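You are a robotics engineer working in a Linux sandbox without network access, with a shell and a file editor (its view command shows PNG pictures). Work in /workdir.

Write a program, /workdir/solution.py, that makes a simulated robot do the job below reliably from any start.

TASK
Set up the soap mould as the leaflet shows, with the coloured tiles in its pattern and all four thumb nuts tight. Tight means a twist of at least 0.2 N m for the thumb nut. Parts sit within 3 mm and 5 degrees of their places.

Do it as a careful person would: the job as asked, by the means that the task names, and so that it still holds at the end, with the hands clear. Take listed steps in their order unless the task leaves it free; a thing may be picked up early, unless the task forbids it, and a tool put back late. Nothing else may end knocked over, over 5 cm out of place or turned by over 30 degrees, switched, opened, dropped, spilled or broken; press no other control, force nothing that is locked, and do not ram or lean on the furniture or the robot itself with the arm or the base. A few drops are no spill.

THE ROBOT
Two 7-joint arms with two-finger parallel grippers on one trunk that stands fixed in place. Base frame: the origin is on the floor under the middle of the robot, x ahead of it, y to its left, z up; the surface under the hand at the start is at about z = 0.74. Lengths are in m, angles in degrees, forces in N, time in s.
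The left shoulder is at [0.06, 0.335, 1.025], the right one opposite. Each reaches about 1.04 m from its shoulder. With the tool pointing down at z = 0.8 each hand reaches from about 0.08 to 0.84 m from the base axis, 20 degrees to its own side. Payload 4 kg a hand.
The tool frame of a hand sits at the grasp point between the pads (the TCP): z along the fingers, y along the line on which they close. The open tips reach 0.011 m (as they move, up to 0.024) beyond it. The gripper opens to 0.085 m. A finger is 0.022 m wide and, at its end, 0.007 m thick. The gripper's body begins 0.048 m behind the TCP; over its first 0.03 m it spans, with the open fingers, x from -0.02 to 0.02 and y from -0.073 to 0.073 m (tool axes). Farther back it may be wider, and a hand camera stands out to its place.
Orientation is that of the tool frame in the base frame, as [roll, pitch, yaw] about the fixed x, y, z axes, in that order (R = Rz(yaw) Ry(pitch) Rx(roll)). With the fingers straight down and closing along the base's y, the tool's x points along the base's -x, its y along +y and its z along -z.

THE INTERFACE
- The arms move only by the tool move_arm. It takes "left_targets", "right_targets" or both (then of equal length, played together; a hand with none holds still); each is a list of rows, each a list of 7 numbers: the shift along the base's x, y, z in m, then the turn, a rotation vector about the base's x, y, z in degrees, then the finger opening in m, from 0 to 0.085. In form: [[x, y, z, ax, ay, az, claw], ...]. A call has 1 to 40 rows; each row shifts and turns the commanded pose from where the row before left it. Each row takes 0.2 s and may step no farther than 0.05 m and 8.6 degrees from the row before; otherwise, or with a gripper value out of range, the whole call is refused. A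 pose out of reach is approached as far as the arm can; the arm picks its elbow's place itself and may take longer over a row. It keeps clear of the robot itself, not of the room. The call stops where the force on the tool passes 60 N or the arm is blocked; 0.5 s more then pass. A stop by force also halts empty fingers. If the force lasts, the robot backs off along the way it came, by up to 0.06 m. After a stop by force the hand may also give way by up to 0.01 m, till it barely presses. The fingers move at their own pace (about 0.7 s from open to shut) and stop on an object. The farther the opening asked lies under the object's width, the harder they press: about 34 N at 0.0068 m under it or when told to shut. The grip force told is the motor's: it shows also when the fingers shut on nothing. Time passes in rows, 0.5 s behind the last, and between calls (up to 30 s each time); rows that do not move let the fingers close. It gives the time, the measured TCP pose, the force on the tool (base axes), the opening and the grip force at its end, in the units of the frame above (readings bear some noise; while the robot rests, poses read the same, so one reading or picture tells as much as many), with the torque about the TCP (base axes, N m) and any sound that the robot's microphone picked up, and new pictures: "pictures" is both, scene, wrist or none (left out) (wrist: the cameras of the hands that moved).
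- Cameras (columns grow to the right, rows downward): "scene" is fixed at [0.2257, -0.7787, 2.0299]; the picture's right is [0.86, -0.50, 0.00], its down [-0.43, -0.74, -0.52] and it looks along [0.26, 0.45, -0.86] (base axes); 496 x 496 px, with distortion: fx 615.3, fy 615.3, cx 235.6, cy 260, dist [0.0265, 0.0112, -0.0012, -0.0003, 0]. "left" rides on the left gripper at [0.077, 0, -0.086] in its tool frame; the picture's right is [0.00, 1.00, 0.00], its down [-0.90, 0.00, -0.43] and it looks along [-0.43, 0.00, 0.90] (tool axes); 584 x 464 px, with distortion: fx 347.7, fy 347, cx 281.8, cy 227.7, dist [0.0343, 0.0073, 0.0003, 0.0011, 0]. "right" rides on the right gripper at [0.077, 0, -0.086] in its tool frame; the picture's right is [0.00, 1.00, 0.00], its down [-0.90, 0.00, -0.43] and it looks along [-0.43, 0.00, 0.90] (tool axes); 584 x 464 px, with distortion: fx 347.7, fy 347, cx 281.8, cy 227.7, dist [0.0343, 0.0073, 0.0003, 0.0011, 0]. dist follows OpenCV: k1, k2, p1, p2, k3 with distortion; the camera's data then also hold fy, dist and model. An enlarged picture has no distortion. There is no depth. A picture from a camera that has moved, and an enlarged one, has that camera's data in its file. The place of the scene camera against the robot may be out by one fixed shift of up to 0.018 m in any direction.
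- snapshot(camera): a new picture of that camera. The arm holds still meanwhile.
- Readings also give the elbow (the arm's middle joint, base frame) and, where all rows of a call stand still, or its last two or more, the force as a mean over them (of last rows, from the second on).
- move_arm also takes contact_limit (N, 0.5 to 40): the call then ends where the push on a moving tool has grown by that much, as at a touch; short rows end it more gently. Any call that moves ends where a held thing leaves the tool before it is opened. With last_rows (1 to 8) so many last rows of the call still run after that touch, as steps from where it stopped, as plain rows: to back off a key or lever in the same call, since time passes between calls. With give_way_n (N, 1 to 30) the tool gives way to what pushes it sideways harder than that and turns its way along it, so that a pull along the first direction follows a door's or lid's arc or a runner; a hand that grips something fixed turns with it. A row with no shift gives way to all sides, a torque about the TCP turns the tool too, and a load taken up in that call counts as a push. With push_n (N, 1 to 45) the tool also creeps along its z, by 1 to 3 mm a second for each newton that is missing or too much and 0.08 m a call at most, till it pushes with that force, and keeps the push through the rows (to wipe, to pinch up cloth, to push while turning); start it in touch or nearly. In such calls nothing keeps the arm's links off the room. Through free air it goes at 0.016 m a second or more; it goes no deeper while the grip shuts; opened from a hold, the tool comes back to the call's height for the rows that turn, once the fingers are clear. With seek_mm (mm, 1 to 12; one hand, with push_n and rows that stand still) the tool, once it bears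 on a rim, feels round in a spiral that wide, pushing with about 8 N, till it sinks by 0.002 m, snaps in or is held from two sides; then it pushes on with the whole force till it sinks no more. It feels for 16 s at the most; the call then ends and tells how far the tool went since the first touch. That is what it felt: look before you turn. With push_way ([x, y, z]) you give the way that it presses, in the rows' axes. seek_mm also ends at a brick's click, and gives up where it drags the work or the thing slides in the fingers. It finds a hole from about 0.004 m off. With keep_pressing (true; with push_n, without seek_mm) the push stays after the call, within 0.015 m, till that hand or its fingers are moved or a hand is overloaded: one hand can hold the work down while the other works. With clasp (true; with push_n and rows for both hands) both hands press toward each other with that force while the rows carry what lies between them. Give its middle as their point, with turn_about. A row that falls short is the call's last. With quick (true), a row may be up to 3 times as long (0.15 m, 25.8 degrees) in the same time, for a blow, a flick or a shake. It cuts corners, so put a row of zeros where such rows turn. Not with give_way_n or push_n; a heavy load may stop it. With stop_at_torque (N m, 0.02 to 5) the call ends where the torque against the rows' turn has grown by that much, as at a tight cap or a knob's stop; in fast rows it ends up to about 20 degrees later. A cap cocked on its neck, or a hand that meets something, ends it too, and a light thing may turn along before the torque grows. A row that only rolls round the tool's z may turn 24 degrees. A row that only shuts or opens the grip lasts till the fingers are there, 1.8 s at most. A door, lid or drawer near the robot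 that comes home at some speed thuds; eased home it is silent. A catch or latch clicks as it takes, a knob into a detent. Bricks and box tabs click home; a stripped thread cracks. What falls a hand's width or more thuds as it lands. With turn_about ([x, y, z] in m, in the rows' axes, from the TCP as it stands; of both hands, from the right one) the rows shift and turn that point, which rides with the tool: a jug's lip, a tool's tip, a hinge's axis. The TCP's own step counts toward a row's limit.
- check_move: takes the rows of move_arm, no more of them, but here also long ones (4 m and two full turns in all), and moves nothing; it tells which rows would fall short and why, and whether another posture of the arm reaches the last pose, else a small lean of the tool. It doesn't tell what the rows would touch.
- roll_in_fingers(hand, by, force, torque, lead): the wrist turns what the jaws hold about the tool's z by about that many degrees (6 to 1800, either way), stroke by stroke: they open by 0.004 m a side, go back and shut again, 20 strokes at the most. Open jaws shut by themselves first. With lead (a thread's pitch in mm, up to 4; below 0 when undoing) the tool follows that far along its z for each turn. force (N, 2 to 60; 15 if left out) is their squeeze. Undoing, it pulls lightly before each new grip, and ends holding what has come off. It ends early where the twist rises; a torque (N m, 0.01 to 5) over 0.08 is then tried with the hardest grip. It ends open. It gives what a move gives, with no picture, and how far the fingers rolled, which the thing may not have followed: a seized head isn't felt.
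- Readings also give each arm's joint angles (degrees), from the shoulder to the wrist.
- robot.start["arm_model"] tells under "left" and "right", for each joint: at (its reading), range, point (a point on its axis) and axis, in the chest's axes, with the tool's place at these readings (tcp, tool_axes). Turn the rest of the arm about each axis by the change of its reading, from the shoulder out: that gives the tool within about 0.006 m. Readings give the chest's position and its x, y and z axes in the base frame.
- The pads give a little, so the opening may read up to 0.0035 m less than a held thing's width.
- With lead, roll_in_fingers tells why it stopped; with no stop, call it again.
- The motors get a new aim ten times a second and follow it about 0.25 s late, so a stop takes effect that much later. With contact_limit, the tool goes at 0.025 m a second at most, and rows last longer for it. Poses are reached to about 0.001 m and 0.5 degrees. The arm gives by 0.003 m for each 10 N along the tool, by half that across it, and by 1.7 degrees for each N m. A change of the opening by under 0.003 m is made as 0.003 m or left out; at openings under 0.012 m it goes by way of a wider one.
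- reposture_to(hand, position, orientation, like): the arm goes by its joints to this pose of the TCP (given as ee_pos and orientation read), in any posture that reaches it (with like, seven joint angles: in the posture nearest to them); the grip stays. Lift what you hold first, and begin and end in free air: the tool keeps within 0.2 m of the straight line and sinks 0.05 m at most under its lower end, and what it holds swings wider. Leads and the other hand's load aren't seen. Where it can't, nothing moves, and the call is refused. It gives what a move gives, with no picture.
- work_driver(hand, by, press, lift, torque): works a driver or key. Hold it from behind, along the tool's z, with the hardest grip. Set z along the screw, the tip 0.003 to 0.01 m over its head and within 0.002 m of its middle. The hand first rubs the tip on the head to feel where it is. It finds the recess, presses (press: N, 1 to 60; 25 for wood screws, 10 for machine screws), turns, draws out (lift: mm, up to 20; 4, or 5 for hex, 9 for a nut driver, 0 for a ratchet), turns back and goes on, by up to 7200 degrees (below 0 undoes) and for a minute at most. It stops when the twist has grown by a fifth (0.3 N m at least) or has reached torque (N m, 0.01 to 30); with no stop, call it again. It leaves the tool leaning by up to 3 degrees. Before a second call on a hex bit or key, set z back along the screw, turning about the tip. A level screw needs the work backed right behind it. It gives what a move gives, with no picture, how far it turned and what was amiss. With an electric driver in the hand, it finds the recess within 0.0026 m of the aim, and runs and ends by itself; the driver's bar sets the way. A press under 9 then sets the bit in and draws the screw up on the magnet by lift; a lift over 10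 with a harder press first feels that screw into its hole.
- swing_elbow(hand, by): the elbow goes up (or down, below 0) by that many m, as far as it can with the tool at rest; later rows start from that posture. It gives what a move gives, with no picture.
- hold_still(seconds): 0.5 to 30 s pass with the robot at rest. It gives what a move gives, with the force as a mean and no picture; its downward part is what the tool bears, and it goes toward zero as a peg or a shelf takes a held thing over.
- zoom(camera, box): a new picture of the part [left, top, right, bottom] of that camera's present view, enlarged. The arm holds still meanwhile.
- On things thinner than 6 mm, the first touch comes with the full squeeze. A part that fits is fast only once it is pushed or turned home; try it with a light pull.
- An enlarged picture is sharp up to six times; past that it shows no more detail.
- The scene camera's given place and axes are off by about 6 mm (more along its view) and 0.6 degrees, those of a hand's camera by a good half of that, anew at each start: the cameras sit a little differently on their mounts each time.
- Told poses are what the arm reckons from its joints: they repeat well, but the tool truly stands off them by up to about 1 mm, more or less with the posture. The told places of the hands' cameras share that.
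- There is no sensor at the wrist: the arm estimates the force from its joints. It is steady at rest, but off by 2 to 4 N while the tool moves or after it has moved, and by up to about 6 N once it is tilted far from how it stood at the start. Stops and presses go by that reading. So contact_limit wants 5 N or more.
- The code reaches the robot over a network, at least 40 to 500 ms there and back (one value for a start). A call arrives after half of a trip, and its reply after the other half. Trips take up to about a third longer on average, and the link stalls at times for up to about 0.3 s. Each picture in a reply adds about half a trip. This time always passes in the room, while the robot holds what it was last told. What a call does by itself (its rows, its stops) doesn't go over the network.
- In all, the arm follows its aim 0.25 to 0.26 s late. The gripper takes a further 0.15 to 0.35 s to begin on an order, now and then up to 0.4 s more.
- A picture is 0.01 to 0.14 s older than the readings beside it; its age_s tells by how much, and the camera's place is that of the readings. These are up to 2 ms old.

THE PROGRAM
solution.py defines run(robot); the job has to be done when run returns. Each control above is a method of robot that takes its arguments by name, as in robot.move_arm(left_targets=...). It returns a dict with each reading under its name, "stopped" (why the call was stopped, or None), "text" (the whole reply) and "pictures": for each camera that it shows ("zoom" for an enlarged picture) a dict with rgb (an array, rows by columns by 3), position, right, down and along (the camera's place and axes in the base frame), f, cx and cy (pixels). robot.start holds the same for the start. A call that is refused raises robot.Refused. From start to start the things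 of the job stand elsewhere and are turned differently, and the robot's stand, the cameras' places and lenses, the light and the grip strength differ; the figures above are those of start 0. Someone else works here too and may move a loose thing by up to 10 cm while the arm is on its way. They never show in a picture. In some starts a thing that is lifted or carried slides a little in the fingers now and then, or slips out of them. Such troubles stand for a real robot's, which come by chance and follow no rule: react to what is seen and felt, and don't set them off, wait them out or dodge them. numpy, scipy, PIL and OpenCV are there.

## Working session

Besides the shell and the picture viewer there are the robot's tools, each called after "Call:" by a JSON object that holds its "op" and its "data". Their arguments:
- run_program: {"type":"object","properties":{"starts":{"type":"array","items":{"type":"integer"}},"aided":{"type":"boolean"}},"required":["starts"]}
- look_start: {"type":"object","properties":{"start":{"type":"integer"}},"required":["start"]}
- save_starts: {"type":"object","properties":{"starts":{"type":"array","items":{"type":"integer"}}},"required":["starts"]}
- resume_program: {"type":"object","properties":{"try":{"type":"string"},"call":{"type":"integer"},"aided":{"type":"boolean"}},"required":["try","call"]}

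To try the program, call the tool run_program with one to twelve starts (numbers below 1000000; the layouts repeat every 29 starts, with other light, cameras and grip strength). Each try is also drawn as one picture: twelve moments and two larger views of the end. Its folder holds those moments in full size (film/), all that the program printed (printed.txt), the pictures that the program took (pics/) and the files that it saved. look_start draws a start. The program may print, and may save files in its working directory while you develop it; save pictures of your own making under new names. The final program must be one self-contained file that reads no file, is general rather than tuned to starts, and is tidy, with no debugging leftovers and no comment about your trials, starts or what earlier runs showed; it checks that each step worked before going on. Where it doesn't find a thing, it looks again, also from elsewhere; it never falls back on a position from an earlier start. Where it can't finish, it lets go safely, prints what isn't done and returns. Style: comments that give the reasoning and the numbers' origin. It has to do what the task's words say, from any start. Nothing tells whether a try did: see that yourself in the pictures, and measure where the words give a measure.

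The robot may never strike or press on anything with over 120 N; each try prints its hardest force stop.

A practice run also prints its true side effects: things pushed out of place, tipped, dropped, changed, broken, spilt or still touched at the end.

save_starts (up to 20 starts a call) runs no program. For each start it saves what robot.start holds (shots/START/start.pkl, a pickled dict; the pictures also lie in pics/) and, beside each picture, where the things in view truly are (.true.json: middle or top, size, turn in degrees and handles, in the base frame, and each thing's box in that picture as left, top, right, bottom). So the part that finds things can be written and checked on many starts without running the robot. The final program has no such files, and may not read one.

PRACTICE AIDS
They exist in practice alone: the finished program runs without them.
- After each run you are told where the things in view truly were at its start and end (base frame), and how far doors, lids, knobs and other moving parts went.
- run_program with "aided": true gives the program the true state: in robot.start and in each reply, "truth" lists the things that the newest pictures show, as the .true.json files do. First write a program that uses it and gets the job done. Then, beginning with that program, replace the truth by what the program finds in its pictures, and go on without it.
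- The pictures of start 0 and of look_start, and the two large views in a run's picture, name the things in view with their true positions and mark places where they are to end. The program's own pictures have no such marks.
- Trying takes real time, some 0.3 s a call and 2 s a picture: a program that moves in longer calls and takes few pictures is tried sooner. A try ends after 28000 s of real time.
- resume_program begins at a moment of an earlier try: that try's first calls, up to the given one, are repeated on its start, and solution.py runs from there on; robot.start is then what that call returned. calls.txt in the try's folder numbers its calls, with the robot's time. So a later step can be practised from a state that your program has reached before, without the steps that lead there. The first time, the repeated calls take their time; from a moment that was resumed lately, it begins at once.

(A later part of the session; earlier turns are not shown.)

```bash
cd /workdir; cat src/60_hands.py; cat dev/harness.py
```

```text
# ---------------------------------------------------------------- handling

class Hands(Planner):
    """Looking, taking and setting down."""

    def __init__(self, robot):
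        link = Link(robot)
        super().__init__([Arm(link, hand) for hand in HANDS])

    def route(self, arm, goal):
        """Poses that lead up, over all parts, round the leaflet and down to a goal."""
        start, end = raised(arm.aim, arm.load), raised(goal, arm.load)
        routes = []
        # Where the direct way is no good, the arm draws in before it swings.
        for radius in (REACH, 0.62, 0.54, 0.46):
            inner = [arm.with_wrist(np.minimum(arm.wrist(T), (radius, np.inf, np.inf)), T[:3, :3]) for T in (start, end)]
            # A hand that swings from one lean to another may dip on the way.
            dip = max(0.0, CRUISE - 0.012 - lowest(arm.swept([start, *inner, end])))
            poses = [start, *(shifted(T, UP * dip) for T in inner), end]
            poses = [T for T, before in zip([*poses, goal], [arm.aim, *poses]) if not np.allclose(T, before)]
            faults = (sum(not arm.reaches(T, 0.3) for T in arm.path(poses))
                      + 100 * (clearance(arm.swept(poses), self.card) < 6 * MM))
            routes.append((faults, poses))
            if not faults:
                break
        return min(routes, key=lambda route: route[0])[1]

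    def travel(self, arm, goal, claw=None, alone=True):
        """Take a hand to a pose in free air; alone: the other arm makes way first."""
        if alone:
            self.park(self.other(arm))
        # In free air the measured pose is the true commanded one; the reckoned one drifts.
        arm.aim = arm.pose
        if claw is not None and raised(arm.aim)[2, 3] > arm.aim[2, 3] + 0.01:
            arm.move(raised(arm.aim))       # the fingers must not spread among the parts
        arm.move(*self.route(arm, goal), claw=claw, rest=2)
        miss = gap(goal, arm.pose)
        if norm(miss[:3]) > 0.01 or norm(miss[3:]) > np.radians(5):
            raise Trouble(f"the {arm.hand} arm did not get to its goal")
        arm.lift_elbow()

    def park(self, arm):
        if norm(arm.pose[:3, 3] - arm.home[:3, 3]) > 0.015:
            self.travel(arm, arm.home, alone=False)

    def look_from(self, arm, pose):
        self.travel(arm, pose, WIDE_OPEN)
        return arm.look()

    def sweep(self, arm, x=0.6, distance=0.42):
        """Views of an arm's half of the table; the picture's long side lies along x."""
        rot = leaning(90 * arm.side, (0, -12 * arm.side))
        return [self.look_from(arm, arm.facing((x, y * arm.side, TABLE), rot, distance, -13.5))
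                for y in (0.46, 0.23, 0.0)]

    def circle(self, point, distance, count=3):
        """Views of a point from several sides."""
        arm, poses = self.viewpoints(point, distance, count)
        return [self.look_from(arm, T) for T in poses]

    def inspect(self, part):
        """Measure how a part lies, with its height and tilt, from close by."""
        views = self.circle(part.middle, 0.26)
        for doubt, flips in ((10, part.kind.flips), (3, part.kind.flips[:1])):
            T, share = self.sharpen(part.kind, views, part.pose, part, flips=flips, doubt=doubt, count=3)
            note("inspect", part, S(gap(part.pose, T)), share, T[2])  #dev
            part.pose = T
        part.state = "known" if share > 0.7 else "moved"

    def find_again(self, part):
        """Look for a part round where it was, then all over the table, then in the mould."""
        spot = np.r_[part.middle[:2], TABLE]
        looks = [lambda: self.circle(spot, 0.38), lambda: self.sweep(self.arms[0]) + self.sweep(self.arms[1]),
                 lambda: self.circle(self.base.middle, 0.3, 4)]
        for look in looks:
            views = look()
            for fallen in (False, True)[part.state == "fallen":]:
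                T = self.find(part.kind, views, part, fallen=fallen)
                if T is not None:
                    part.pose, part.state = T, "seen"
                    return
        raise Trouble(f"the {part} is nowhere to be seen")

    def pick(self, arm, part, grip):
        note("===== pick", part, arm.hand, grip.lean, grip.proper, grip.width)  #dev
        self.travel(arm, raised(part.pose @ grip.take), grip.opening)
        view, doubt = arm.look(), sliding(part.pose, 5, 3 * (part.kind is not NUT))
        # From afar it is easy to mistake which face of a side has the grooves.
        starts = [part.pose @ flip for flip in part.kind.flips if flip[2, 2] > 0 and (part.upright or flip[0, 0] > 0)]
        fits = [fit([view], part.kind.shape, T, doubt, self.screens(part)) for T in starts]
        best = np.argmax([share for _, share, _ in fits])
        T, share, _ = fits[best]
        note("sight", S(gap(part.pose, T)), [round(f[1], 2) for f in fits])  #dev
        if share < 0.7:
            part.state = "moved"
            raise Trouble(f"the {part} is no longer where it was")
        part.pose = T
        if best:
            raise Trouble(f"the {part} stands the other way round")
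        part.state = "moved"        # until it is felt between the fingers
        self.close_on(arm, part, grip, UP)
        arm.move(shifted(arm.aim, UP * 0.02), step=0.01)

    def close_on(self, arm, part, grip, back):
        """Go in on a part, against the direction back, and grip it."""
        tool = part.pose @ grip.take
        arm.aim = arm.pose
        arm.move(shifted(tool, back * 0.035))
        arm.go(shifted(tool, arm.aim[:3, 3] - arm.pose[:3, 3]), contact_limit=10)
        if norm(arm.pose[:3, 3] - tool[:3, 3]) > 4 * MM:
            raise Trouble(f"the fingers met something on the way to the {part}")
        arm.grip(0.0)
        miss = gap(tool, arm.pose)
        note("grip", arm.opening, S(miss))  #dev
        if abs(arm.opening - grip.width) > 2 * MM:
            arm.grip(grip.opening)
            raise Trouble(f"the {part} is not between the fingers")
        # The pads centre and square the part; only a miss along their faces remains.
        arm.part, arm.way, arm.held = part, grip, inv(grip.tool @ frame(miss[:3] * (1, 0, 1)))

    def let_go(self, arm, play=PLAY, back=UP):
        part, arm.part = arm.part, None
        part.pose = arm.pose @ arm.held
        arm.grip(arm.way.width + 2 * play)
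        arm.aim = arm.pose
        arm.move(raised(shifted(arm.aim, back * 0.06)), rest=1)

    def set_down(self, arm, pose):
        """Stand the held part at a free spot. It is let go only when the table bears it."""
        part, tool = arm.part, pose @ inv(arm.held)
        note("set down", part, pose[:3, 3], heading(pose))  #dev
        self.travel(arm, raised(tool, arm.load))
        arm.move(shifted(tool, UP * 0.025))
        arm.go(shifted(tool, -UP * 0.006), step=0.003, contact_limit=8)
        note("touch", S(gap(tool, arm.pose)))  #dev
        self.let_go(arm)
        T, share, _ = fit([arm.look()], part.kind.shape, pose, sliding(pose, 6, 4), self.screens(part))
        note("stands", S(gap(pose, T)), share)  #dev
        part.pose, part.state = T, "known" if share > 0.7 else "fallen"

    def set_aside(self, arm, ways=()):
        pose, _ = self.spot(arm, arm.part, arm.way, ways)
        if pose is None:
            raise Trouble(f"there is no free spot for the {arm.part}")
        self.set_down(arm, pose)

    def relay(self, part, ways, keep_free=()):
        """Move a part to a spot from which one of the ways (cost, arm, grip) can take it."""
        options = [(grip.cost, arm, grip) for grip in grips(part.kind, part.pose[2, :3]) for arm in self.arms]
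        for _ in range(6):
            best = self.best_pick(part, options)
            if best is None:
                break
            _, arm, grip = best
            pose, serves = self.spot(arm, part, grip, ways, keep_free)
            if serves:
                self.pick(arm, part, grip)
                return self.set_down(arm, pose)
            options = [way for way in options if way[2] is not grip or way[1] is not arm]
        part.state = "moved"        # perhaps it does not lie as was thought
        raise Trouble(f"no hand can bring the {part} to where it is needed")

    def hand_over(self, giver):
        """Pass a part that is held the wrong way up to the other hand, which takes it by its top."""
        part, taker = giver.part, self.other(giver)
        pose, grip = self.meeting(part.kind, giver, giver.way)
        self.travel(giver, pose @ inv(giver.held))
        part.pose = giver.pose @ giver.held
        back = part.pose[:3, 2]
        self.travel(taker, shifted(part.pose @ grip.tool, back * 0.07), grip.opening, alone=False)
        giver.move(rest=1)
        T, share, _ = fit([taker.look()], part.kind.shape, part.pose, spread(4, 3),
                          moved(giver.pose, hand_boxes(giver.opening), MM))
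        note("offered", S(gap(part.pose, T)), share)  #dev
        if share > 0.7:
            part.pose = T
        try:
            self.close_on(taker, part, grip, back)
        except Trouble:
            taker.move(shifted(taker.pose, back * 0.08))
            raise
        self.let_go(giver, 4 * MM, -giver.pose[:3, 2])
        self.park(giver)
        return taker


# ---- dev harness
import pickle as _pickle, time as _time
class _Spy:
    def __init__(s,robot):
        s._r=robot; s.start=robot.start; s.Refused=robot.Refused; s.n=0; s.f=open('calls.log','w'); s.last=dict(robot.start); s.tag=''
        _pickle.dump(dict(robot.start),open('start.pkl','wb'))
    def __getattr__(s,name):
        def f(**k):
            r=getattr(s._r,name)(**k); s.n+=1; s.last.update(r)
            h='left' if ('left_targets' in k or k.get('hand')=='left' or k.get('camera')=='left') else 'right'
            o={a:(b if not a.endswith('targets') else len(b)) for a,b in k.items()}
            L=s.last
            s.f.write(f"{s.n} t={L['time_s']} {name} {o} -> {L[h+'_ee_pos']} {L[h+'_orientation']} F{L[h+'_contact_force']} T{L[h+'_ft_torque']} w{L[h+'_grip_width']} g{L[h+'_grip_force']} q7={L[h+'_joint angles'][6]} {r.get('stopped') or ''}")
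            ex={a:b for a,b in r.items() if a not in s.start and a not in('truth',) and 'allow a turn' not in a}
            s.f.write(f" {ex if ex else ''}\n"); s.f.flush()
            for c,p in r.get('pictures',{}).items():
                p=dict(p); p['hand']=h; p['r']={a:b for a,b in L.items() if a not in('pictures','text','arm_model')}
                p['png']=cv2.imencode('.png',p.pop('rgb'))[1]
                _pickle.dump(p,open(f'p{s.n:04d}.pkl','wb'))
            return r
        return f
def S(d): return np.round(np.asarray(d)*[1e3,1e3,1e3,57.3,57.3,57.3],2)
_run=run
_spy=None
def note(*a):
    _spy.f.write('   # '+' '.join(str(np.round(x,2 if np.abs(x).max()>1.2 or np.size(x)==3 else 4).tolist() if isinstance(x,(np.ndarray,np.floating,float)) else x) for x in a)+'\n'); _spy.f.flush()
def run(robot):
    global _spy
    _spy=_Spy(robot); t=_time.time()
    try: _run(_spy)
    finally: note('real time',_time.time()-t)
class _P(_pickle.Pickler):
    def persistent_id(s,o):
        if isinstance(o,Kind): return ('k',o.name)
        if isinstance(o,Link): return ('l',)
        if isinstance(o,type) and globals().get(o.__name__) is o and o.__name__ in ('Scene','Planner','Arm','Part','View','Grip','Shape','Job','Slot','Hands'): return ('c',o.__name__)
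def checkpoint(b):
    with open(f'state{_spy.n:04d}.pkl','wb') as f: _P(f).dump(b)
    note('checkpoint',_spy.n)
def restore(robot,path):
    link=Link(robot)
    class U(_pickle.Unpickler):
        def persistent_load(s,p):
            if p[0]=='l': return link
            if p[0]=='c': return globals()[p[1]]
            return [k for k in (BASE,RACK,SIDE,END,SHORT,LONG,NUT,*TILES.values()) if k.name==p[1]][0]
    return U(open(path,'rb')).load()
```

```bash
cd /workdir; cat src/70_job.py; ls dev; cat dev/main3.py | head -20
```

```text
# --------------------------------------------------------------------- job

# Little sideways moves (mm, along and across the part) that feel for a pocket, a stud or a groove.
RING = [(1.6, 0), (0, 1.6), (-1.6, 0), (0, -1.6), (1.6, 0), (0, 0)]
CROSS = [(0, 1.5), (0, 0), (2.2, 0), (-2.2, 0), (0, 0), (0, -1.2), (0, 0)]
LINE = [(2.2, 0), (-2.2, 0), (0, 0)]
# Height over its seat at which a part meets the mould, how far aside it is landed, how it feels.
# A board that lands beside its grooves bears on both sides and is levelled by that.
ENTRY = {SIDE: (50.3, 0, RING), END: (40, -2.5, CROSS), SHORT: (40, -2.5, CROSS), LONG: (40, 0, LINE),
         NUT: (10.3, 0, None), **{kind: (3, 0, RING) for kind in TILES.values()}}
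SEAT = 14.7     # the deck as the boards feel it; the pockets are 3 deep


class Slot:
    """A place on the base for one part; its seats are the ways round in which that may sit."""

    def __init__(self, kind, x, y, z, yaws):
        self.kind, self.part, self.done = kind, None, False
        self.seats = [flat(x * MM, y * MM, z * MM, yaw) for yaw in yaws]

    def __str__(self):
        x, y = self.seats[0][:2, 3] / MM
        return f"{self.kind.name} at ({x:.0f}, {y:.0f}) mm on the base"


def slots(pattern):
    """All places in the order of the leaflet's steps."""
    return [*(Slot(TILES[colour], x, y, SEAT - 3, (90, -90)) for colour, (x, y) in zip(pattern, POCKETS)),
            Slot(SIDE, 0, 70, SEAT, [180]), Slot(SIDE, 0, -70, SEAT, [0]),
            *(Slot(END, x, 0, SEAT, (90, -90)) for x, width in GROOVES if width > 10),
            *(Slot(SHORT, x, 0, SEAT, (90, -90)) for x, width in GROOVES if width < 10),
            Slot(LONG, 0, 0, SEAT, (0, 180)),
            *(Slot(NUT, x, y, SEAT + 40, range(0, 360, 90)) for x, y in STUDS)]


class Job(Hands):

    def __init__(self, robot):
        super().__init__(robot)
        self.slots = []

    def survey(self):
        views = []
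        for arm in self.arms:
            views += self.sweep(arm)
            arm.calibrate(views[-3:])
        self.read_leaflet()
        missing = self.take_stock(views)
        for arm, (x, distance) in itertools.product(self.arms, ((0.5, 0.33), (0.66, 0.36))):
            if missing:
                note("missing", [kind.name for kind in missing])  #dev
                more = self.sweep(arm, x, distance)
                views += more
                missing = self.take_stock(more)
        if BASE in missing or RACK in missing:
            raise Trouble("the base or the rack is nowhere to be seen")
        self.map_ground(views)

    def read_leaflet(self):
        for place in ((0.62, -0.1, 1.08), (0.6, 0.08, 1.1), (0.68, -0.2, 1.06), (0.58, 0.0, 1.02)):
            view = self.look_from(self.arms[1], frame(place, leaning(0, (30, 0))))
            card = find_card(view)
            pattern = card is not None and read_pattern(view, card)
            if pattern:
                self.card, self.slots = moved(card, CARD), slots(pattern)
                return
        raise Trouble("the leaflet cannot be read")

    def sight_base(self, views, hidden=()):
        """Measure the base anew in some views; the parts on it count as well."""
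        held = [arm.part for arm in self.arms]
        loose = [b for p in self.parts if p.seat is None and p not in held for b in p.solids]
        T, share, count = fit(views, self.mould(), self.base.pose, spread((3, 3, 1), (0, 0, 1)), [*hidden, *loose])
        note("base", S(gap(self.base.pose, T)), share, count)  #dev
        if share < 0.6:
            self.base.state = "moved"
            raise Trouble("the base is no longer where it was")
        self.set_base(T)

    def find_base(self):
        views = self.circle(self.base.middle, 0.4)
        T = self.find(BASE, views, self.base, *(p for p in self.parts if p.seat is not None))
        if T is None:
            raise Trouble("the base is nowhere to be seen")
        # The base looks the same both ways round, and it cannot have turned that far.
        self.set_base(T @ flat(0, 0, 0, 180 * round(heading(inv(T) @ self.base.pose) / 180)))
        self.base.state = "known"

    def slide_base(self):
        """Slide the base by two of its studs until the hands can work all over it."""
        slide = self.best_slide()
        if slide is None:
            raise Trouble("there is no room to slide the base nearer")
        shift, tools, swept, in_way = slide
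        note("===== slide", shift, [str(p) for p in in_way])  #dev
        if in_way:
            return self.relay(in_way[0], (), swept)
        holds, hands = [inv(self.base.pose) @ tool for tool in tools], []
        try:
            for arm, hold in zip(self.arms, holds):
                self.travel(arm, raised(self.base.pose @ hold), STUD + 2 * PLAY, alone=not hands)
                self.sight_base([arm.look()], hands)
                arm.aim = arm.pose
                arm.go(self.base.pose @ hold, contact_limit=10)
                arm.grip(0.0)
                note("stud", arm.opening, S(gap(self.base.pose @ hold, arm.pose)))  #dev
                if abs(arm.opening - STUD) > 2 * MM:
                    raise Trouble("the stud is not between the fingers")
                hands += moved(arm.pose, hand_boxes(STUD))
            # The base slides at about 8 N; much more means that it has met something.
            start, n = arm.pose, int(np.ceil(norm(shift) / 0.004))
            for count in np.diff([*range(0, n, 40), n]):
                rows = [[*map(float, shift / n), 0, 0, 0, 0.0]] * count
                if arm.link.call("move_arm", left_targets=rows, right_targets=rows, contact_limit=25)["stopped"]:
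                    break
            self.set_base(shifted(self.base.pose, (arm.pose - start)[:3, 3] * (1, 1, 0)))
            note("slid", (arm.pose - start)[:3, 3] * 1e3, [a.reading("contact_force") for a in self.arms])  #dev
        finally:
            for arm in self.arms:
                arm.aim = arm.pose
                arm.grip(STUD + 2 * PLAY)
            for arm in self.arms:
                arm.move(raised(shifted(arm.pose, UP * 0.06)))
        self.park(self.arms[0])
        self.sight_base([arm.look()])

    def advance(self, slot):
        """Take the next step toward filling a slot."""
        if slot.part is not None:
            return self.tighten(slot)
        loose = [p for p in self.parts if p.kind is slot.kind and p.seat is None]
        if not loose:
            return self.parts.append(Part(slot.kind, self.rack.pose, "moved"))
        ways = self.fitting_grips(loose[0], slot)
        if self.shortfall(self.base.pose) > 0.008 and (slot.kind is NUT or not ways):
            return self.slide_base()
        if not ways:
            raise Trouble("no hand has room at the seat")
        picks = [(self.best_pick(p, ways) if p.upright else None, p) for p in loose]
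        best, part = min(picks, key=lambda pick: (pick[0] or (1000 + (not pick[1].upright),))[0])
        if part.state == "seen" and (part.kind is END or not part.upright or levelled(part.kind, part.pose)[1]):
            return self.inspect(part)
        if not part.upright:
            passing = self.passing_grips(part)
            best = self.best_pick(part, passing)
            if best is None:
                return self.relay(part, passing)
        elif best is None:
            return self.relay(part, ways)
        _, arm, grip = best
        self.pick(arm, part, grip)
        if not grip.proper:
            arm = self.hand_over(arm)
        effort, seat = self.fitting(arm, part, arm.way, slot)
        if effort == np.inf:
            return self.set_aside(arm, ways)
        self.insert(arm, seat)
        self.let_go(arm, 5 * MM)
        part.state = "fallen"       # until it is seen to sit right
        if part.kind is not NUT and not self.confirm(arm, part, seat):
            raise Trouble(f"the {part} does not sit right")
        part.seat, part.pose, part.state = seat, self.base.pose @ seat, "known"
        slot.part, slot.done = part, part.kind is not NUT

    def insert(self, arm, seat):
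        """Bring the held part down into its seat, feeling for it; it stays in the fingers."""
        kind = arm.part.kind
        entry, aside, pattern = ENTRY[kind]
        entry *= MM

        def tool(height, across=0.0):
            return self.base.pose @ seat @ frame((0, across * MM, height)) @ inv(arm.held)

        def height():
            return (inv(self.base.pose @ seat) @ arm.pose @ arm.held)[2, 3]

        for width in (1.0, 1.7):
            self.travel(arm, raised(tool(0), arm.load))
            view = arm.look()
            if kind.tile or kind is NUT:
                # A round boss may squeeze along the pads, and any part may have slid down in them.
                doubt = spread((6, 0.5, 9), (0, 5, 3)) if kind.tile else spread((4, 4, 9), 0)
                T, share, _ = fit([view], kind.shape, arm.pose @ arm.held, doubt)
                note("in hand", S(gap(arm.pose @ arm.held, T)), share)  #dev
                if share > 0.6:
                    arm.held = inv(arm.pose) @ T
            self.sight_base([view], moved(arm.pose, arm.load, 2 * MM))
            arm.aim = arm.pose
            # A part that has slid hangs lower than reckoned, by up to 16 mm.
            arm.settle(tool(entry + 0.018, aside))
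            over = arm.aim
            touched = arm.go(shifted(over, -UP * (height() - entry + 0.0035)), step=0.0015, contact_limit=7)
            note("land", bool(touched), (height() - entry) * 1e3, arm.reading("contact_force"))  #dev
            if kind is NUT:
                # The stud's narrow tip grips a nut's face too well for a blind pattern.
                arm.go(rest=1, push_n=8, seek_mm=3 * width)
                note("sought", height() * 1e3, S(gap(tool(0), arm.pose)))  #dev
                # The thread begins 5 mm over the seat.
                if abs(height() - 0.005) < 0.0025:
                    return
                continue
            # The arm gives 0.3 mm for each N: 2.5 mm too deep keep it pressing with about 8 N.
            middle = frame((*over[:2, 3], arm.aim[2, 3] - 0.0025 * bool(touched)), over[:3, :3])
            axes = (self.base.pose @ seat)[:3, :3]
            arm.go(middle, *(shifted(middle, axes @ (width * x, width * y - aside, -1.5 * (k + 1) / len(pattern)) * MM)
                             for k, (x, y) in enumerate(pattern)), step=0.0011)
            note("swept", (height() - entry) * 1e3, (arm.pose[2, 3] - arm.aim[2, 3]) * 1e3, arm.reading("contact_force"))  #dev
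            if kind.tile:
                return
            touched = arm.go(shifted(arm.aim, -UP * (height() - 0.004)), step=0.004, contact_limit=10)
            touched = touched or arm.go(shifted(arm.aim, -UP * (height() + 0.004)), step=0.0015, contact_limit=10)
            note("bottom", bool(touched), height() * 1e3, arm.reading("contact_force"))  #dev
            # A board that is held up stands 20 mm high or more.
            if height() < 0.018:
                if kind in (SIDE, END):
                    # The play is taken out outward, which leaves the most room for what comes between.
                    outward = self.base.pose[:3, :3] @ unit(seat[:3, 3] * (1, 1, 0))
                    arm.go(shifted(arm.aim, outward * 0.0018 + UP * 0.003 * (not touched)), step=0.001)
                return
        raise Trouble(f"the {kind.name} does not go in")

    def sits(self, views, part, seat):
        """Whether some views show a part in its seat, well within the 3 mm and 5 degrees allowed."""
        self.sight_base(views, moved(self.base.pose @ seat, [part.kind.hull], 3 * MM))
        place = self.base.pose @ seat
        doubt = spread(2, 2 * (part.kind is not NUT))
        T, share, count = fit(views, part.kind.shape, place, doubt, self.screens(part), search=False)
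        note("seated", part, S(gap(place, T)), share, count)  #dev
        return share > 0.75 and (np.abs(gap(place, T)) < spread(2.3, 3)).all()

    def confirm(self, arm, part, seat):
        """See whether a part that was just let go sits right."""
        place = self.base.pose @ seat
        middle, views = put(place, part.kind.hull[0][:3, 3]), [arm.look()]
        if not part.kind.tile:
            # The camera has looked along the board; its height shows only from aside.
            across = unit(np.cross(views[0].eye - middle, UP))
            poses = sorted(self.lookouts(arm, middle, 0.26), key=lambda T: abs(arm.wound(T) - arm.wound_now) / 4000
                           - min(0.12, abs(((T @ LENS)[:3, 3] - middle) @ across)))
            views += [self.look_from(arm, T) for T in poses[:1]]
        return self.sits(views, part, seat) or self.sits(self.circle(middle, 0.26), part, seat)

    def tighten(self, slot):
        """Turn a nut that stands on its stud down until it is tight."""
        nut = slot.part
        ways = self.fitting_grips(nut, slot)
        if not ways:
            raise Trouble("no hand has room at the nut")
        _, arm, grip = ways[0]
        nut.seat = self.fitting(arm, nut, grip, slot)[1]
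        note("===== tighten", arm.hand)  #dev
        self.travel(arm, raised(self.base.pose @ nut.seat @ grip.tool), grip.opening)
        self.sight_base([arm.look()], moved(np.eye(4), nut.bulk, 5 * MM))
        try:
            self.close_on(arm, nut, grip, UP)
        except Trouble:
            slot.part, nut.seat, nut.state = None, None, "fallen"
            raise
        arm.part, rolled = None, 0
        for _ in range(6):
            reply = arm.link.call("roll_in_fingers", hand=arm.hand, by=1080, force=15, torque=0.35, lead=1.0)
            rolled += reply["fingers rolled"]
            note("rolled", reply["fingers rolled"], reply["stopped"], S(gap(nut.pose @ grip.tool, arm.pose)))  #dev
            if reply["stopped"] and reply["fingers rolled"] < 30:
                break
        arm.aim, arm.claw = arm.pose, arm.opening
        arm.move(raised(shifted(arm.aim, UP * 0.06)), rest=1)
        slot.done = self.confirm(arm, nut, nut.seat)
        if not slot.done:
            raise Trouble("the nut is not down yet")

    def recover(self):
        """Empty the hands, and find what is not where it was."""
        for arm in self.arms:
            arm.untangle()
            if arm.part is not None:
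                self.set_aside(arm)
        if self.base.state == "moved":
            self.find_base()
        for part in self.parts:
            if part.state in ("moved", "fallen"):
                self.find_again(part)

    def fill(self, slot):
        troubles = 0
        for _ in range(25):
            try:
                self.recover()
                self.advance(slot)
            except Trouble as trouble:
                print(f"{slot}: {trouble}")
                note("TROUBLE", trouble)  #dev
                troubles += 1
            if slot.done:
                return
            if troubles > 6:
                break
        raise Trouble(f"the {slot} could not be fitted")

    def finish(self):
        """Leave the hands empty and clear of the work."""
        for arm in self.arms:
            with contextlib.suppress(Trouble):
                if arm.part is not None:
                    self.set_aside(arm)
            with contextlib.suppress(Trouble):
                if arm.part is not None:
                    arm.go(shifted(arm.pose, -UP * 0.3), step=0.005, contact_limit=8)
                    self.let_go(arm)
            with contextlib.suppress(Trouble):
                self.park(arm)


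def run(robot):
    job = Job(robot)
    try:
        job.survey()
        for slot in job.slots:
            checkpoint(job)  #dev
            job.fill(slot)
        print("The mould is set up and its nuts are tight.")
    except Trouble as trouble:
        print(f"Given up: {trouble}.")
        print("Not done:", "; ".join(str(slot) for slot in job.slots if not slot.done) or "all of it")
    finally:
        job.finish()
Tb.pkl
base0.py
cache
cal.pkl
collect.py
data.py
dry.py
fix_r0.npy
geo.py
gt.py
harness.py
lg
lib.py
main1.py
main2.py
main3.py
main4.py
mk
mont.py
old60.py
old60b.py
ov.py
pv.py
st.py
stats.py
stats2.py
sum.py
t1.py
t2.py
t_base.py
t_cal.py
t_card.py
t_cls.py
t_col.py
t_find.py
t_fing.py
t_fing2.py
t_geo.py
t_geo2.py
t_ortho.py
t_q7.py
t_rack.py
t_scene.py
t_seat.py
t_tile.py
t_white.py
t_wood.py
v

def S(d): return np.round(np.asarray(d)*[1e3,1e3,1e3,57.3,57.3,57.3],2)
def run(robot):
    b=restore(robot,'/workdir/runs/016_start0/state0004.pkl')
    L,arm=b.arms
    yaw=lambda: float(arm.reading('orientation')[2])
    def sweep(deg,n,claw,tq):
        y=yaw(); st=arm.play([[0,0,0,0,0,-deg,claw]]*n,stop_at_torque=tq)
        return (tq,bool(st),round(wrap(y-yaw()),1),round(float(-arm.reading('ft_torque')[2]),2))
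    def grip(c): arm.play([[0,0,0,0,0,0,c]])
    for tq in (.08,.12,.16): note('free',sweep(4,10,.038,tq),sweep(-4,10,.038,tq))
    for tq in (.3,.4,.5,.6,.75):
        grip(0); r=sweep(3,12,0,tq); grip(.036); note('tighten',r); arm.play([[0,0,0,0,0,r[2]/3,.036]]*3)
    for tq in (.2,.3,.4,.5):
        grip(0); r=sweep(-2,12,0,tq); grip(.036); note('undo',r); arm.play([[0,0,0,0,0,r[2]/3,.036]]*3)
    for tq in (.2,.3,.4,.5,.6):
        grip(0); r=sweep(3,14,0,tq); grip(.036); note('tighten',r); arm.play([[0,0,0,0,0,r[2]/3,.036]]*3)
```

```bash
cd /workdir; dev/mk && wc -l solution.py; df -h . | tail -1; du -sh runs
```

```text
1978 solution.py
/dev/vda        252G  3.2G   78G   4% /
1.7G	runs
```

Call:
{"op": "run_program", "data": {"starts": [53,54,55,58,71,73]}}

```text
start 53: the program ran to its end; ended at 2171 s after 672 calls; force stops 0; side effects: none; picture: runs/021_start53/film.png
truly, at the start (base frame, m): soap mould base middle [0.539, 0.104, 0.772], turned -173.0 degrees; mould tile middle [0.784, -0.03, 0.749], turned 149.0 degrees; mould tile middle [0.483, -0.275, 0.749], turned 16.0 degrees; mould tile middle [0.712, -0.351, 0.749], turned -66.0 degrees; mould tile middle [0.502, -0.181, 0.749], turned 19.0 degrees; mould tile middle [0.426, -0.072, 0.749], turned -89.0 degrees; mould tile middle [0.71, -0.101, 0.749], turned 91.0 degrees; mould tile middle [0.494, -0.097, 0.749], turned 176.0 degrees; mould tile middle [0.556, -0.424, 0.749], turned -137.0 degrees; grooved side middle [0.47, 0.402, 0.76], turned -89.0 degrees; grooved side middle [0.405, 0.372, 0.76], turned 84.0 degrees; end board middle [0.714, 0.532, 0.76], turned -86.0 degrees; end board middle [0.747, 0.207, 0.76], turned 135.0 degrees; short divider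 middle [0.648, 0.401, 0.768], turned -5.0 degrees; short divider middle [0.644, 0.359, 0.768], turned -5.0 degrees; short divider middle [0.641, 0.317, 0.768], turned -5.0 degrees
truly, at the end (base frame, m): soap mould base middle [0.539, 0.104, 0.772], turned -173.0 degrees; mould tile middle [0.466, 0.126, 0.761], turned -172.0 degrees; mould tile middle [0.512, 0.132, 0.761], turned -173.0 degrees; mould tile middle [0.52, 0.07, 0.761], turned 7.0 degrees; mould tile middle [0.474, 0.064, 0.761], turned 7.0 degrees; mould tile middle [0.558, 0.138, 0.761], turned -173.0 degrees; mould tile middle [0.565, 0.076, 0.761], turned -173.0 degrees; mould tile middle [0.611, 0.082, 0.761], turned 7.0 degrees; grooved side middle [0.529, 0.174, 0.775], turned 7.0 degrees; grooved side middle [0.547, 0.035, 0.775], turned -173.0 degrees; end board middle [0.444, 0.092, 0.775], turned -173.0 degrees; end board middle [0.633, 0.116, 0.775], turned 7.0 degrees; short divider middle [0.492, 0.098, 0.775], turned -83.0 degrees; short divider middle [0.538, 0.104, 0.775], turned -83.0 degrees; short divider middle [0.584, 0.11, 0.775], turned -83.0 degrees; long divider middle [0.538, 0.104, 0.775], turned -173.0 degrees
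short divider at (46, 0) mm on the base: the short divider does not go in
short divider at (46, 0) mm on the base: the short divider is not between the fingers
short divider at (46, 0) mm on the base: the short divider is not between the fingers
thumb nut at (110, -72) mm on the base: the thumb nut is no longer where it was
thumb nut at (110, 72) mm on the base: the thumb nut is no longer where it was
thumb nut at (110, 72) mm on the base: the thumb nut is no longer where it was
thumb nut at (110, 72) mm on the base: the thumb nut is no longer where it was
thumb nut at (110, 72) mm on the base: the thumb nut is no longer where it was
thumb nut at (110, 72) mm on the base: the thumb nut is no longer where it was
thumb nut at (110, 72) mm on the base: the thumb nut is no longer where it was
The mould is set up and its nuts are tight.

start 54: the program ran to its end; ended at 2195 s after 499 calls; force stops 0; side effects: none; picture: runs/021_start54/film.png
truly, at the start (base frame, m): soap mould base middle [0.649, 0.073, 0.772], turned -90.0 degrees; mould tile middle [0.494, 0.02, 0.749], turned -112.0 degrees; mould tile middle [0.686, -0.14, 0.749], turned -146.0 degrees; mould tile middle [0.505, -0.421, 0.749], turned -157.0 degrees; mould tile middle [0.425, 0.125, 0.749], turned 47.0 degrees; mould tile middle [0.503, -0.075, 0.749], turned -65.0 degrees; mould tile middle [0.764, -0.315, 0.749], turned 67.0 degrees; mould tile middle [0.444, -0.231, 0.749], turned 154.0 degrees; mould tile middle [0.662, -0.218, 0.749], turned -76.0 degrees; grooved side middle [0.486, 0.403, 0.76], turned -61.0 degrees; grooved side middle [0.389, 0.334, 0.76], turned 88.0 degrees; end board middle [0.503, 0.138, 0.76], turned -11.0 degrees; end board middle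 [0.666, 0.503, 0.76], turned -82.0 degrees; short divider middle [0.705, 0.378, 0.768], turned 10.0 degrees; short divider middle [0.712, 0.337, 0.768], turned 10.0 degrees; short divider middle [0.719, 0.296, 0.768], turned 10.0 degrees
truly, at the end (base frame, m): soap mould base middle [0.611, 0.073, 0.772], turned -91.0 degrees; mould tile middle [0.58, 0.004, 0.761], turned -91.0 degrees; mould tile middle [0.643, 0.096, 0.761], turned -91.0 degrees; mould tile middle [0.581, 0.096, 0.761], turned -90.0 degrees; mould tile middle [0.581, 0.142, 0.761], turned 89.0 degrees; mould tile middle [0.642, 0.003, 0.761], turned -91.0 degrees; mould tile middle [0.642, 0.05, 0.761], turned 89.0 degrees; mould tile middle [0.58, 0.05, 0.761], turned 89.0 degrees; mould tile middle [0.643, 0.141, 0.761], turned -91.0 degrees; grooved side middle [0.682, 0.073, 0.775], turned -91.0 degrees; grooved side middle [0.541, 0.073, 0.775], turned 90.0 degrees; end board middle [0.611, -0.022, 0.775], turned -90.0 degrees; end board middle [0.611, 0.169, 0.775], turned -90.0 degrees; short divider middle [0.611, 0.027, 0.775], turned -1.0 degrees; short divider middle [0.611, 0.073, 0.775], turned -1.0 degrees; short divider middle [0.612, 0.119, 0.775], turned -1.0 degrees
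The mould is set up and its nuts are tight.

start 55: the program ran to its end; ended at 2711 s after 544 calls; force stops 0; side effects: none; picture: runs/021_start55/film.png
truly, at the start (base frame, m): soap mould base middle [0.46, 0.049, 0.772], turned 172.0 degrees; mould tile middle [0.602, -0.113, 0.749], turned 107.0 degrees; mould tile middle [0.26, -0.392, 0.749], turned -90.0 degrees; mould tile middle [0.588, -0.316, 0.749], turned -108.0 degrees; mould tile middle [0.316, -0.25, 0.749], turned 136.0 degrees; mould tile middle [0.429, -0.239, 0.749], turned -57.0 degrees; mould tile middle [0.477, -0.112, 0.749], turned -90.0 degrees; mould tile middle [0.282, -0.141, 0.749], turned -170.0 degrees; mould tile middle [0.374, -0.12, 0.749], turned -109.0 degrees; grooved side middle [0.278, 0.174, 0.76], turned -89.0 degrees; grooved side middle [0.343, 0.394, 0.76], turned -95.0 degrees; end board middle [0.506, 0.485, 0.764], turned 146.0 degrees; end board middle [0.541, 0.379, 0.768], turned -75.0 degrees; short divider middle [0.552, 0.339, 0.768], turned 15.0 degrees; short divider middle [0.562, 0.298, 0.768], turned 15.0 degrees; short divider middle [0.573, 0.257, 0.768], turned 15.0 degrees
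truly, at the end (base frame, m): soap mould base middle [0.461, 0.044, 0.772], turned 170.0 degrees; mould tile middle [0.398, 0.087, 0.761], turned 170.0 degrees; mould tile middle [0.443, 0.078, 0.761], turned -10.0 degrees; mould tile middle [0.489, 0.07, 0.761], turned -10.0 degrees; mould tile middle [0.534, 0.062, 0.761], turned 170.0 degrees; mould tile middle [0.387, 0.026, 0.761], turned -10.0 degrees; mould tile middle [0.432, 0.018, 0.761], turned -10.0 degrees; mould tile middle [0.477, 0.009, 0.761], turned 170.0 degrees; grooved side middle [0.448, -0.025, 0.775], turned 169.0 degrees; grooved side middle [0.473, 0.113, 0.775], turned -10.0 degrees; end board middle [0.367, 0.061, 0.775], turned -10.0 degrees; end board middle [0.554, 0.026, 0.775], turned 170.0 degrees; short divider middle [0.507, 0.036, 0.775], turned -100.0 degrees; short divider middle [0.461, 0.044, 0.775], turned -100.0 degrees; short divider middle [0.415, 0.052, 0.775], turned -100.0 degrees; long divider middle [0.461, 0.044, 0.775], turned -10.0 degrees
pink tile at (69, 31) mm on the base: the pink tile slipped out of the right hand
pink tile at (69, 31) mm on the base: the pink tile is not between the fingers
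thumb nut at (-110, -72) mm on the base: the thumb nut does not go in
thumb nut at (-110, -72) mm on the base: the thumb nut does not go in
The mould is set up and its nuts are tight.

start 58: the program ran to its end; ended at 968 s after 506 calls; force stops 0; side effects: none; picture: runs/021_start58/film.png
truly, at the start (base frame, m): soap mould base middle [0.583, -0.012, 0.772], turned 167.0 degrees; mould tile middle [0.497, -0.527, 0.749], turned 55.0 degrees; mould tile middle [0.671, -0.603, 0.749], turned -153.0 degrees; mould tile middle [0.742, -0.368, 0.749], turned -177.0 degrees; mould tile middle [0.656, -0.463, 0.749], turned -55.0 degrees; mould tile middle [0.594, -0.214, 0.749], turned -95.0 degrees; mould tile middle [0.84, -0.412, 0.749], turned -33.0 degrees; mould tile middle [0.809, -0.142, 0.749], turned 132.0 degrees; mould tile middle [0.716, -0.186, 0.749], turned 157.0 degrees; grooved side middle [0.539, 0.249, 0.76], turned -102.0 degrees; grooved side middle [0.447, 0.309, 0.76], turned -102.0 degrees; end board middle [0.773, 0.401, 0.76], turned 45.0 degrees; end board middle [0.628, 0.467, 0.76], turned -97.0 degrees; short divider middle [0.704, 0.25, 0.768], turned 0.0 degrees; short divider middle [0.704, 0.208, 0.768], turned 0.0 degrees; short divider middle [0.704, 0.166, 0.768], turned 0.0 degrees
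truly, at the end (base frame, m): soap mould base middle [0.584, 0.023, 0.772], turned 167.0 degrees; mould tile middle [0.644, -0.022, 0.761], turned 167.0 degrees; mould tile middle [0.6, -0.012, 0.761], turned -13.0 degrees; mould tile middle [0.555, -0.002, 0.761], turned -13.0 degrees; mould tile middle [0.658, 0.038, 0.761], turned -13.0 degrees; mould tile middle [0.51, 0.008, 0.761], turned -13.0 degrees; mould tile middle [0.613, 0.048, 0.761], turned 167.0 degrees; mould tile middle [0.569, 0.059, 0.761], turned 167.0 degrees; mould tile middle [0.524, 0.069, 0.761], turned 167.0 degrees; grooved side middle [0.599, 0.092, 0.775], turned -13.0 degrees; grooved side middle [0.568, -0.046, 0.775], turned 167.0 degrees; end board middle [0.49, 0.044, 0.775], turned -13.0 degrees; end board middle [0.677, 0.001, 0.775], turned 167.0 degrees; short divider middle [0.629, 0.013, 0.775], turned -103.0 degrees; short divider middle [0.584, 0.023, 0.775], turned -103.0 degrees; short divider middle [0.539, 0.033, 0.775], turned -103.0 degrees
end board at (95, 0) mm on the base: the fingers met something on the way to the end board
end board at (95, 0) mm on the base: the fingers met something on the way to the end board
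end board at (95, 0) mm on the base: the fingers met something on the way to the end board
thumb nut at (-110, -72) mm on the base: the thumb nut is no longer where it was
thumb nut at (-110, -72) mm on the base: the thumb nut is no longer where it was
thumb nut at (-110, -72) mm on the base: the thumb nut is no longer where it was
thumb nut at (-110, -72) mm on the base: the thumb nut is no longer where it was
thumb nut at (-110, -72) mm on the base: the thumb nut is no longer where it was
thumb nut at (-110, -72) mm on the base: the thumb nut is no longer where it was
thumb nut at (-110, -72) mm on the base: the thumb nut is no longer where it was
Given up: the thumb nut at (-110, -72) mm on the base could not be fitted.
Not done: thumb nut at (-110, -72) mm on the base; thumb nut at (-110, 72) mm on the base; thumb nut at (110, -72) mm on the base; thumb nut at (110, 72) mm on the base

start 71: the program ran to its end; ended at 942 s after 461 calls; force stops 0; side effects: none; picture: runs/021_start71/film.png
truly, at the start (base frame, m): soap mould base middle [0.698, -0.012, 0.772], turned -94.0 degrees; mould tile middle [0.886, -0.044, 0.749], turned -161.0 degrees; mould tile middle [0.53, -0.033, 0.749], turned -39.0 degrees; mould tile middle [0.864, -0.228, 0.749], turned 161.0 degrees; mould tile middle [0.533, -0.122, 0.749], turned 0.0 degrees; mould tile middle [0.56, -0.212, 0.749], turned 172.0 degrees; mould tile middle [0.79, -0.209, 0.749], turned 157.0 degrees; mould tile middle [0.751, -0.355, 0.749], turned -163.0 degrees; mould tile middle [0.74, -0.511, 0.749], turned 86.0 degrees; grooved side middle [0.477, 0.274, 0.76], turned -94.0 degrees; grooved side middle [0.549, 0.316, 0.76], turned 99.0 degrees; end board middle [0.787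, 0.449, 0.765], turned 155.0 degrees; end board middle [0.75, 0.347, 0.768], turned -108.0 degrees; short divider middle [0.736, 0.307, 0.768], turned -18.0 degrees; short divider middle [0.723, 0.267, 0.768], turned -18.0 degrees; short divider middle [0.71, 0.228, 0.768], turned -18.0 degrees
truly, at the end (base frame, m): soap mould base middle [0.6, -0.13, 0.772], turned -93.0 degrees; mould tile middle [0.636, -0.062, 0.761], turned 87.0 degrees; mould tile middle [0.569, -0.152, 0.761], turned -93.0 degrees; mould tile middle [0.631, -0.154, 0.761], turned 87.0 degrees; mould tile middle [0.573, -0.059, 0.761], turned 87.0 degrees; mould tile middle [0.628, -0.2, 0.761], turned 87.0 degrees; mould tile middle [0.571, -0.105, 0.761], turned 87.0 degrees; mould tile middle [0.633, -0.108, 0.761], turned -93.0 degrees; mould tile middle [0.566, -0.197, 0.761], turned 87.0 degrees; grooved side middle [0.53, -0.126, 0.775], turned 87.0 degrees; grooved side middle [0.671, -0.133, 0.775], turned -93.0 degrees; end board middle [0.605, -0.034, 0.775], turned 87.0 degrees; end board middle [0.596, -0.225, 0.775], turned -93.0 degrees; short divider middle [0.603, -0.083, 0.775], turned -3.0 degrees; short divider middle [0.601, -0.13, 0.775], turned -3.0 degrees; short divider middle [0.599, -0.176, 0.775], turned -3.0 degrees
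thumb nut at (-110, -72) mm on the base: the thumb nut is no longer where it was
thumb nut at (-110, -72) mm on the base: the thumb nut is no longer where it was
thumb nut at (-110, -72) mm on the base: the thumb nut is no longer where it was
thumb nut at (-110, -72) mm on the base: the thumb nut is no longer where it was
thumb nut at (-110, -72) mm on the base: the thumb nut is no longer where it was
thumb nut at (-110, -72) mm on the base: the thumb nut is no longer where it was
thumb nut at (-110, -72) mm on the base: the thumb nut is no longer where it was
Given up: the thumb nut at (-110, -72) mm on the base could not be fitted.
Not done: thumb nut at (-110, -72) mm on the base; thumb nut at (-110, 72) mm on the base; thumb nut at (110, -72) mm on the base; thumb nut at (110, 72) mm on the base

start 73: the program ran to its end; ended at 1849 s after 593 calls; force stops 0; side effects: none; picture: runs/021_start73/film.png
truly, at the start (base frame, m): soap mould base middle [0.568, 0.068, 0.772], turned -24.0 degrees; mould tile middle [0.658, -0.278, 0.749], turned -75.0 degrees; mould tile middle [0.542, -0.298, 0.749], turned -77.0 degrees; mould tile middle [0.652, -0.354, 0.749], turned 50.0 degrees; mould tile middle [0.364, -0.057, 0.749], turned -91.0 degrees; mould tile middle [0.632, -0.495, 0.749], turned 160.0 degrees; mould tile middle [0.418, -0.269, 0.749], turned -122.0 degrees; mould tile middle [0.414, -0.181, 0.749], turned 159.0 degrees; mould tile middle [0.398, -0.375, 0.749], turned 11.0 degrees; grooved side middle [0.43, 0.348, 0.76], turned -92.0 degrees; grooved side middle [0.366, 0.461, 0.76], turned 95.0 degrees; end board middle [0.626, 0.531, 0.745], turned 103.0 degrees; end board middle [0.502, 0.32, 0.76], turned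 -172.0 degrees; short divider middle [0.662, 0.38, 0.768], turned 4.0 degrees; short divider middle [0.665, 0.338, 0.768], turned 4.0 degrees; short divider middle [0.667, 0.296, 0.768], turned 4.0 degrees
truly, at the end (base frame, m): soap mould base middle [0.506, 0.116, 0.772], turned -43.0 degrees; mould tile middle [0.477, 0.186, 0.761], turned -43.0 degrees; mould tile middle [0.503, 0.078, 0.761], turned -43.0 degrees; mould tile middle [0.545, 0.123, 0.761], turned 137.0 degrees; mould tile middle [0.435, 0.14, 0.761], turned -43.0 degrees; mould tile middle [0.579, 0.091, 0.761], turned 137.0 degrees; mould tile middle [0.469, 0.109, 0.761], turned -43.0 degrees; mould tile middle [0.511, 0.154, 0.761], turned 137.0 degrees; mould tile middle [0.536, 0.046, 0.761], turned 137.0 degrees; grooved side middle [0.458, 0.065, 0.775], turned 137.0 degrees; grooved side middle [0.554, 0.168, 0.775], turned -43.0 degrees; end board middle [0.577, 0.051, 0.775], turned -43.0 degrees; end board middle [0.436, 0.182, 0.775], turned 137.0 degrees; short divider middle [0.54, 0.085, 0.775], turned -133.0 degrees; short divider middle [0.506, 0.116, 0.775], turned -133.0 degrees; short divider middle [0.472, 0.147, 0.775], turned -133.0 degrees
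end board at (-95, 0) mm on the base: the end board slipped out of the left hand
thumb nut at (-110, -72) mm on the base: the thumb nut is no longer where it was
thumb nut at (-110, 72) mm on the base: the thumb nut slipped out of the right hand
thumb nut at (-110, 72) mm on the base: the thumb nut slipped out of the right hand
thumb nut at (110, 72) mm on the base: the base is no longer where it was
thumb nut at (110, 72) mm on the base: the base is nowhere to be seen
thumb nut at (110, 72) mm on the base: the base is nowhere to be seen
thumb nut at (110, 72) mm on the base: the base is nowhere to be seen
thumb nut at (110, 72) mm on the base: the base is nowhere to be seen
thumb nut at (110, 72) mm on the base: the base is nowhere to be seen
thumb nut at (110, 72) mm on the base: the base is nowhere to be seen
Given up: the thumb nut at (110, 72) mm on the base could not be fitted.
Not done: thumb nut at (110, 72) mm on the base
```

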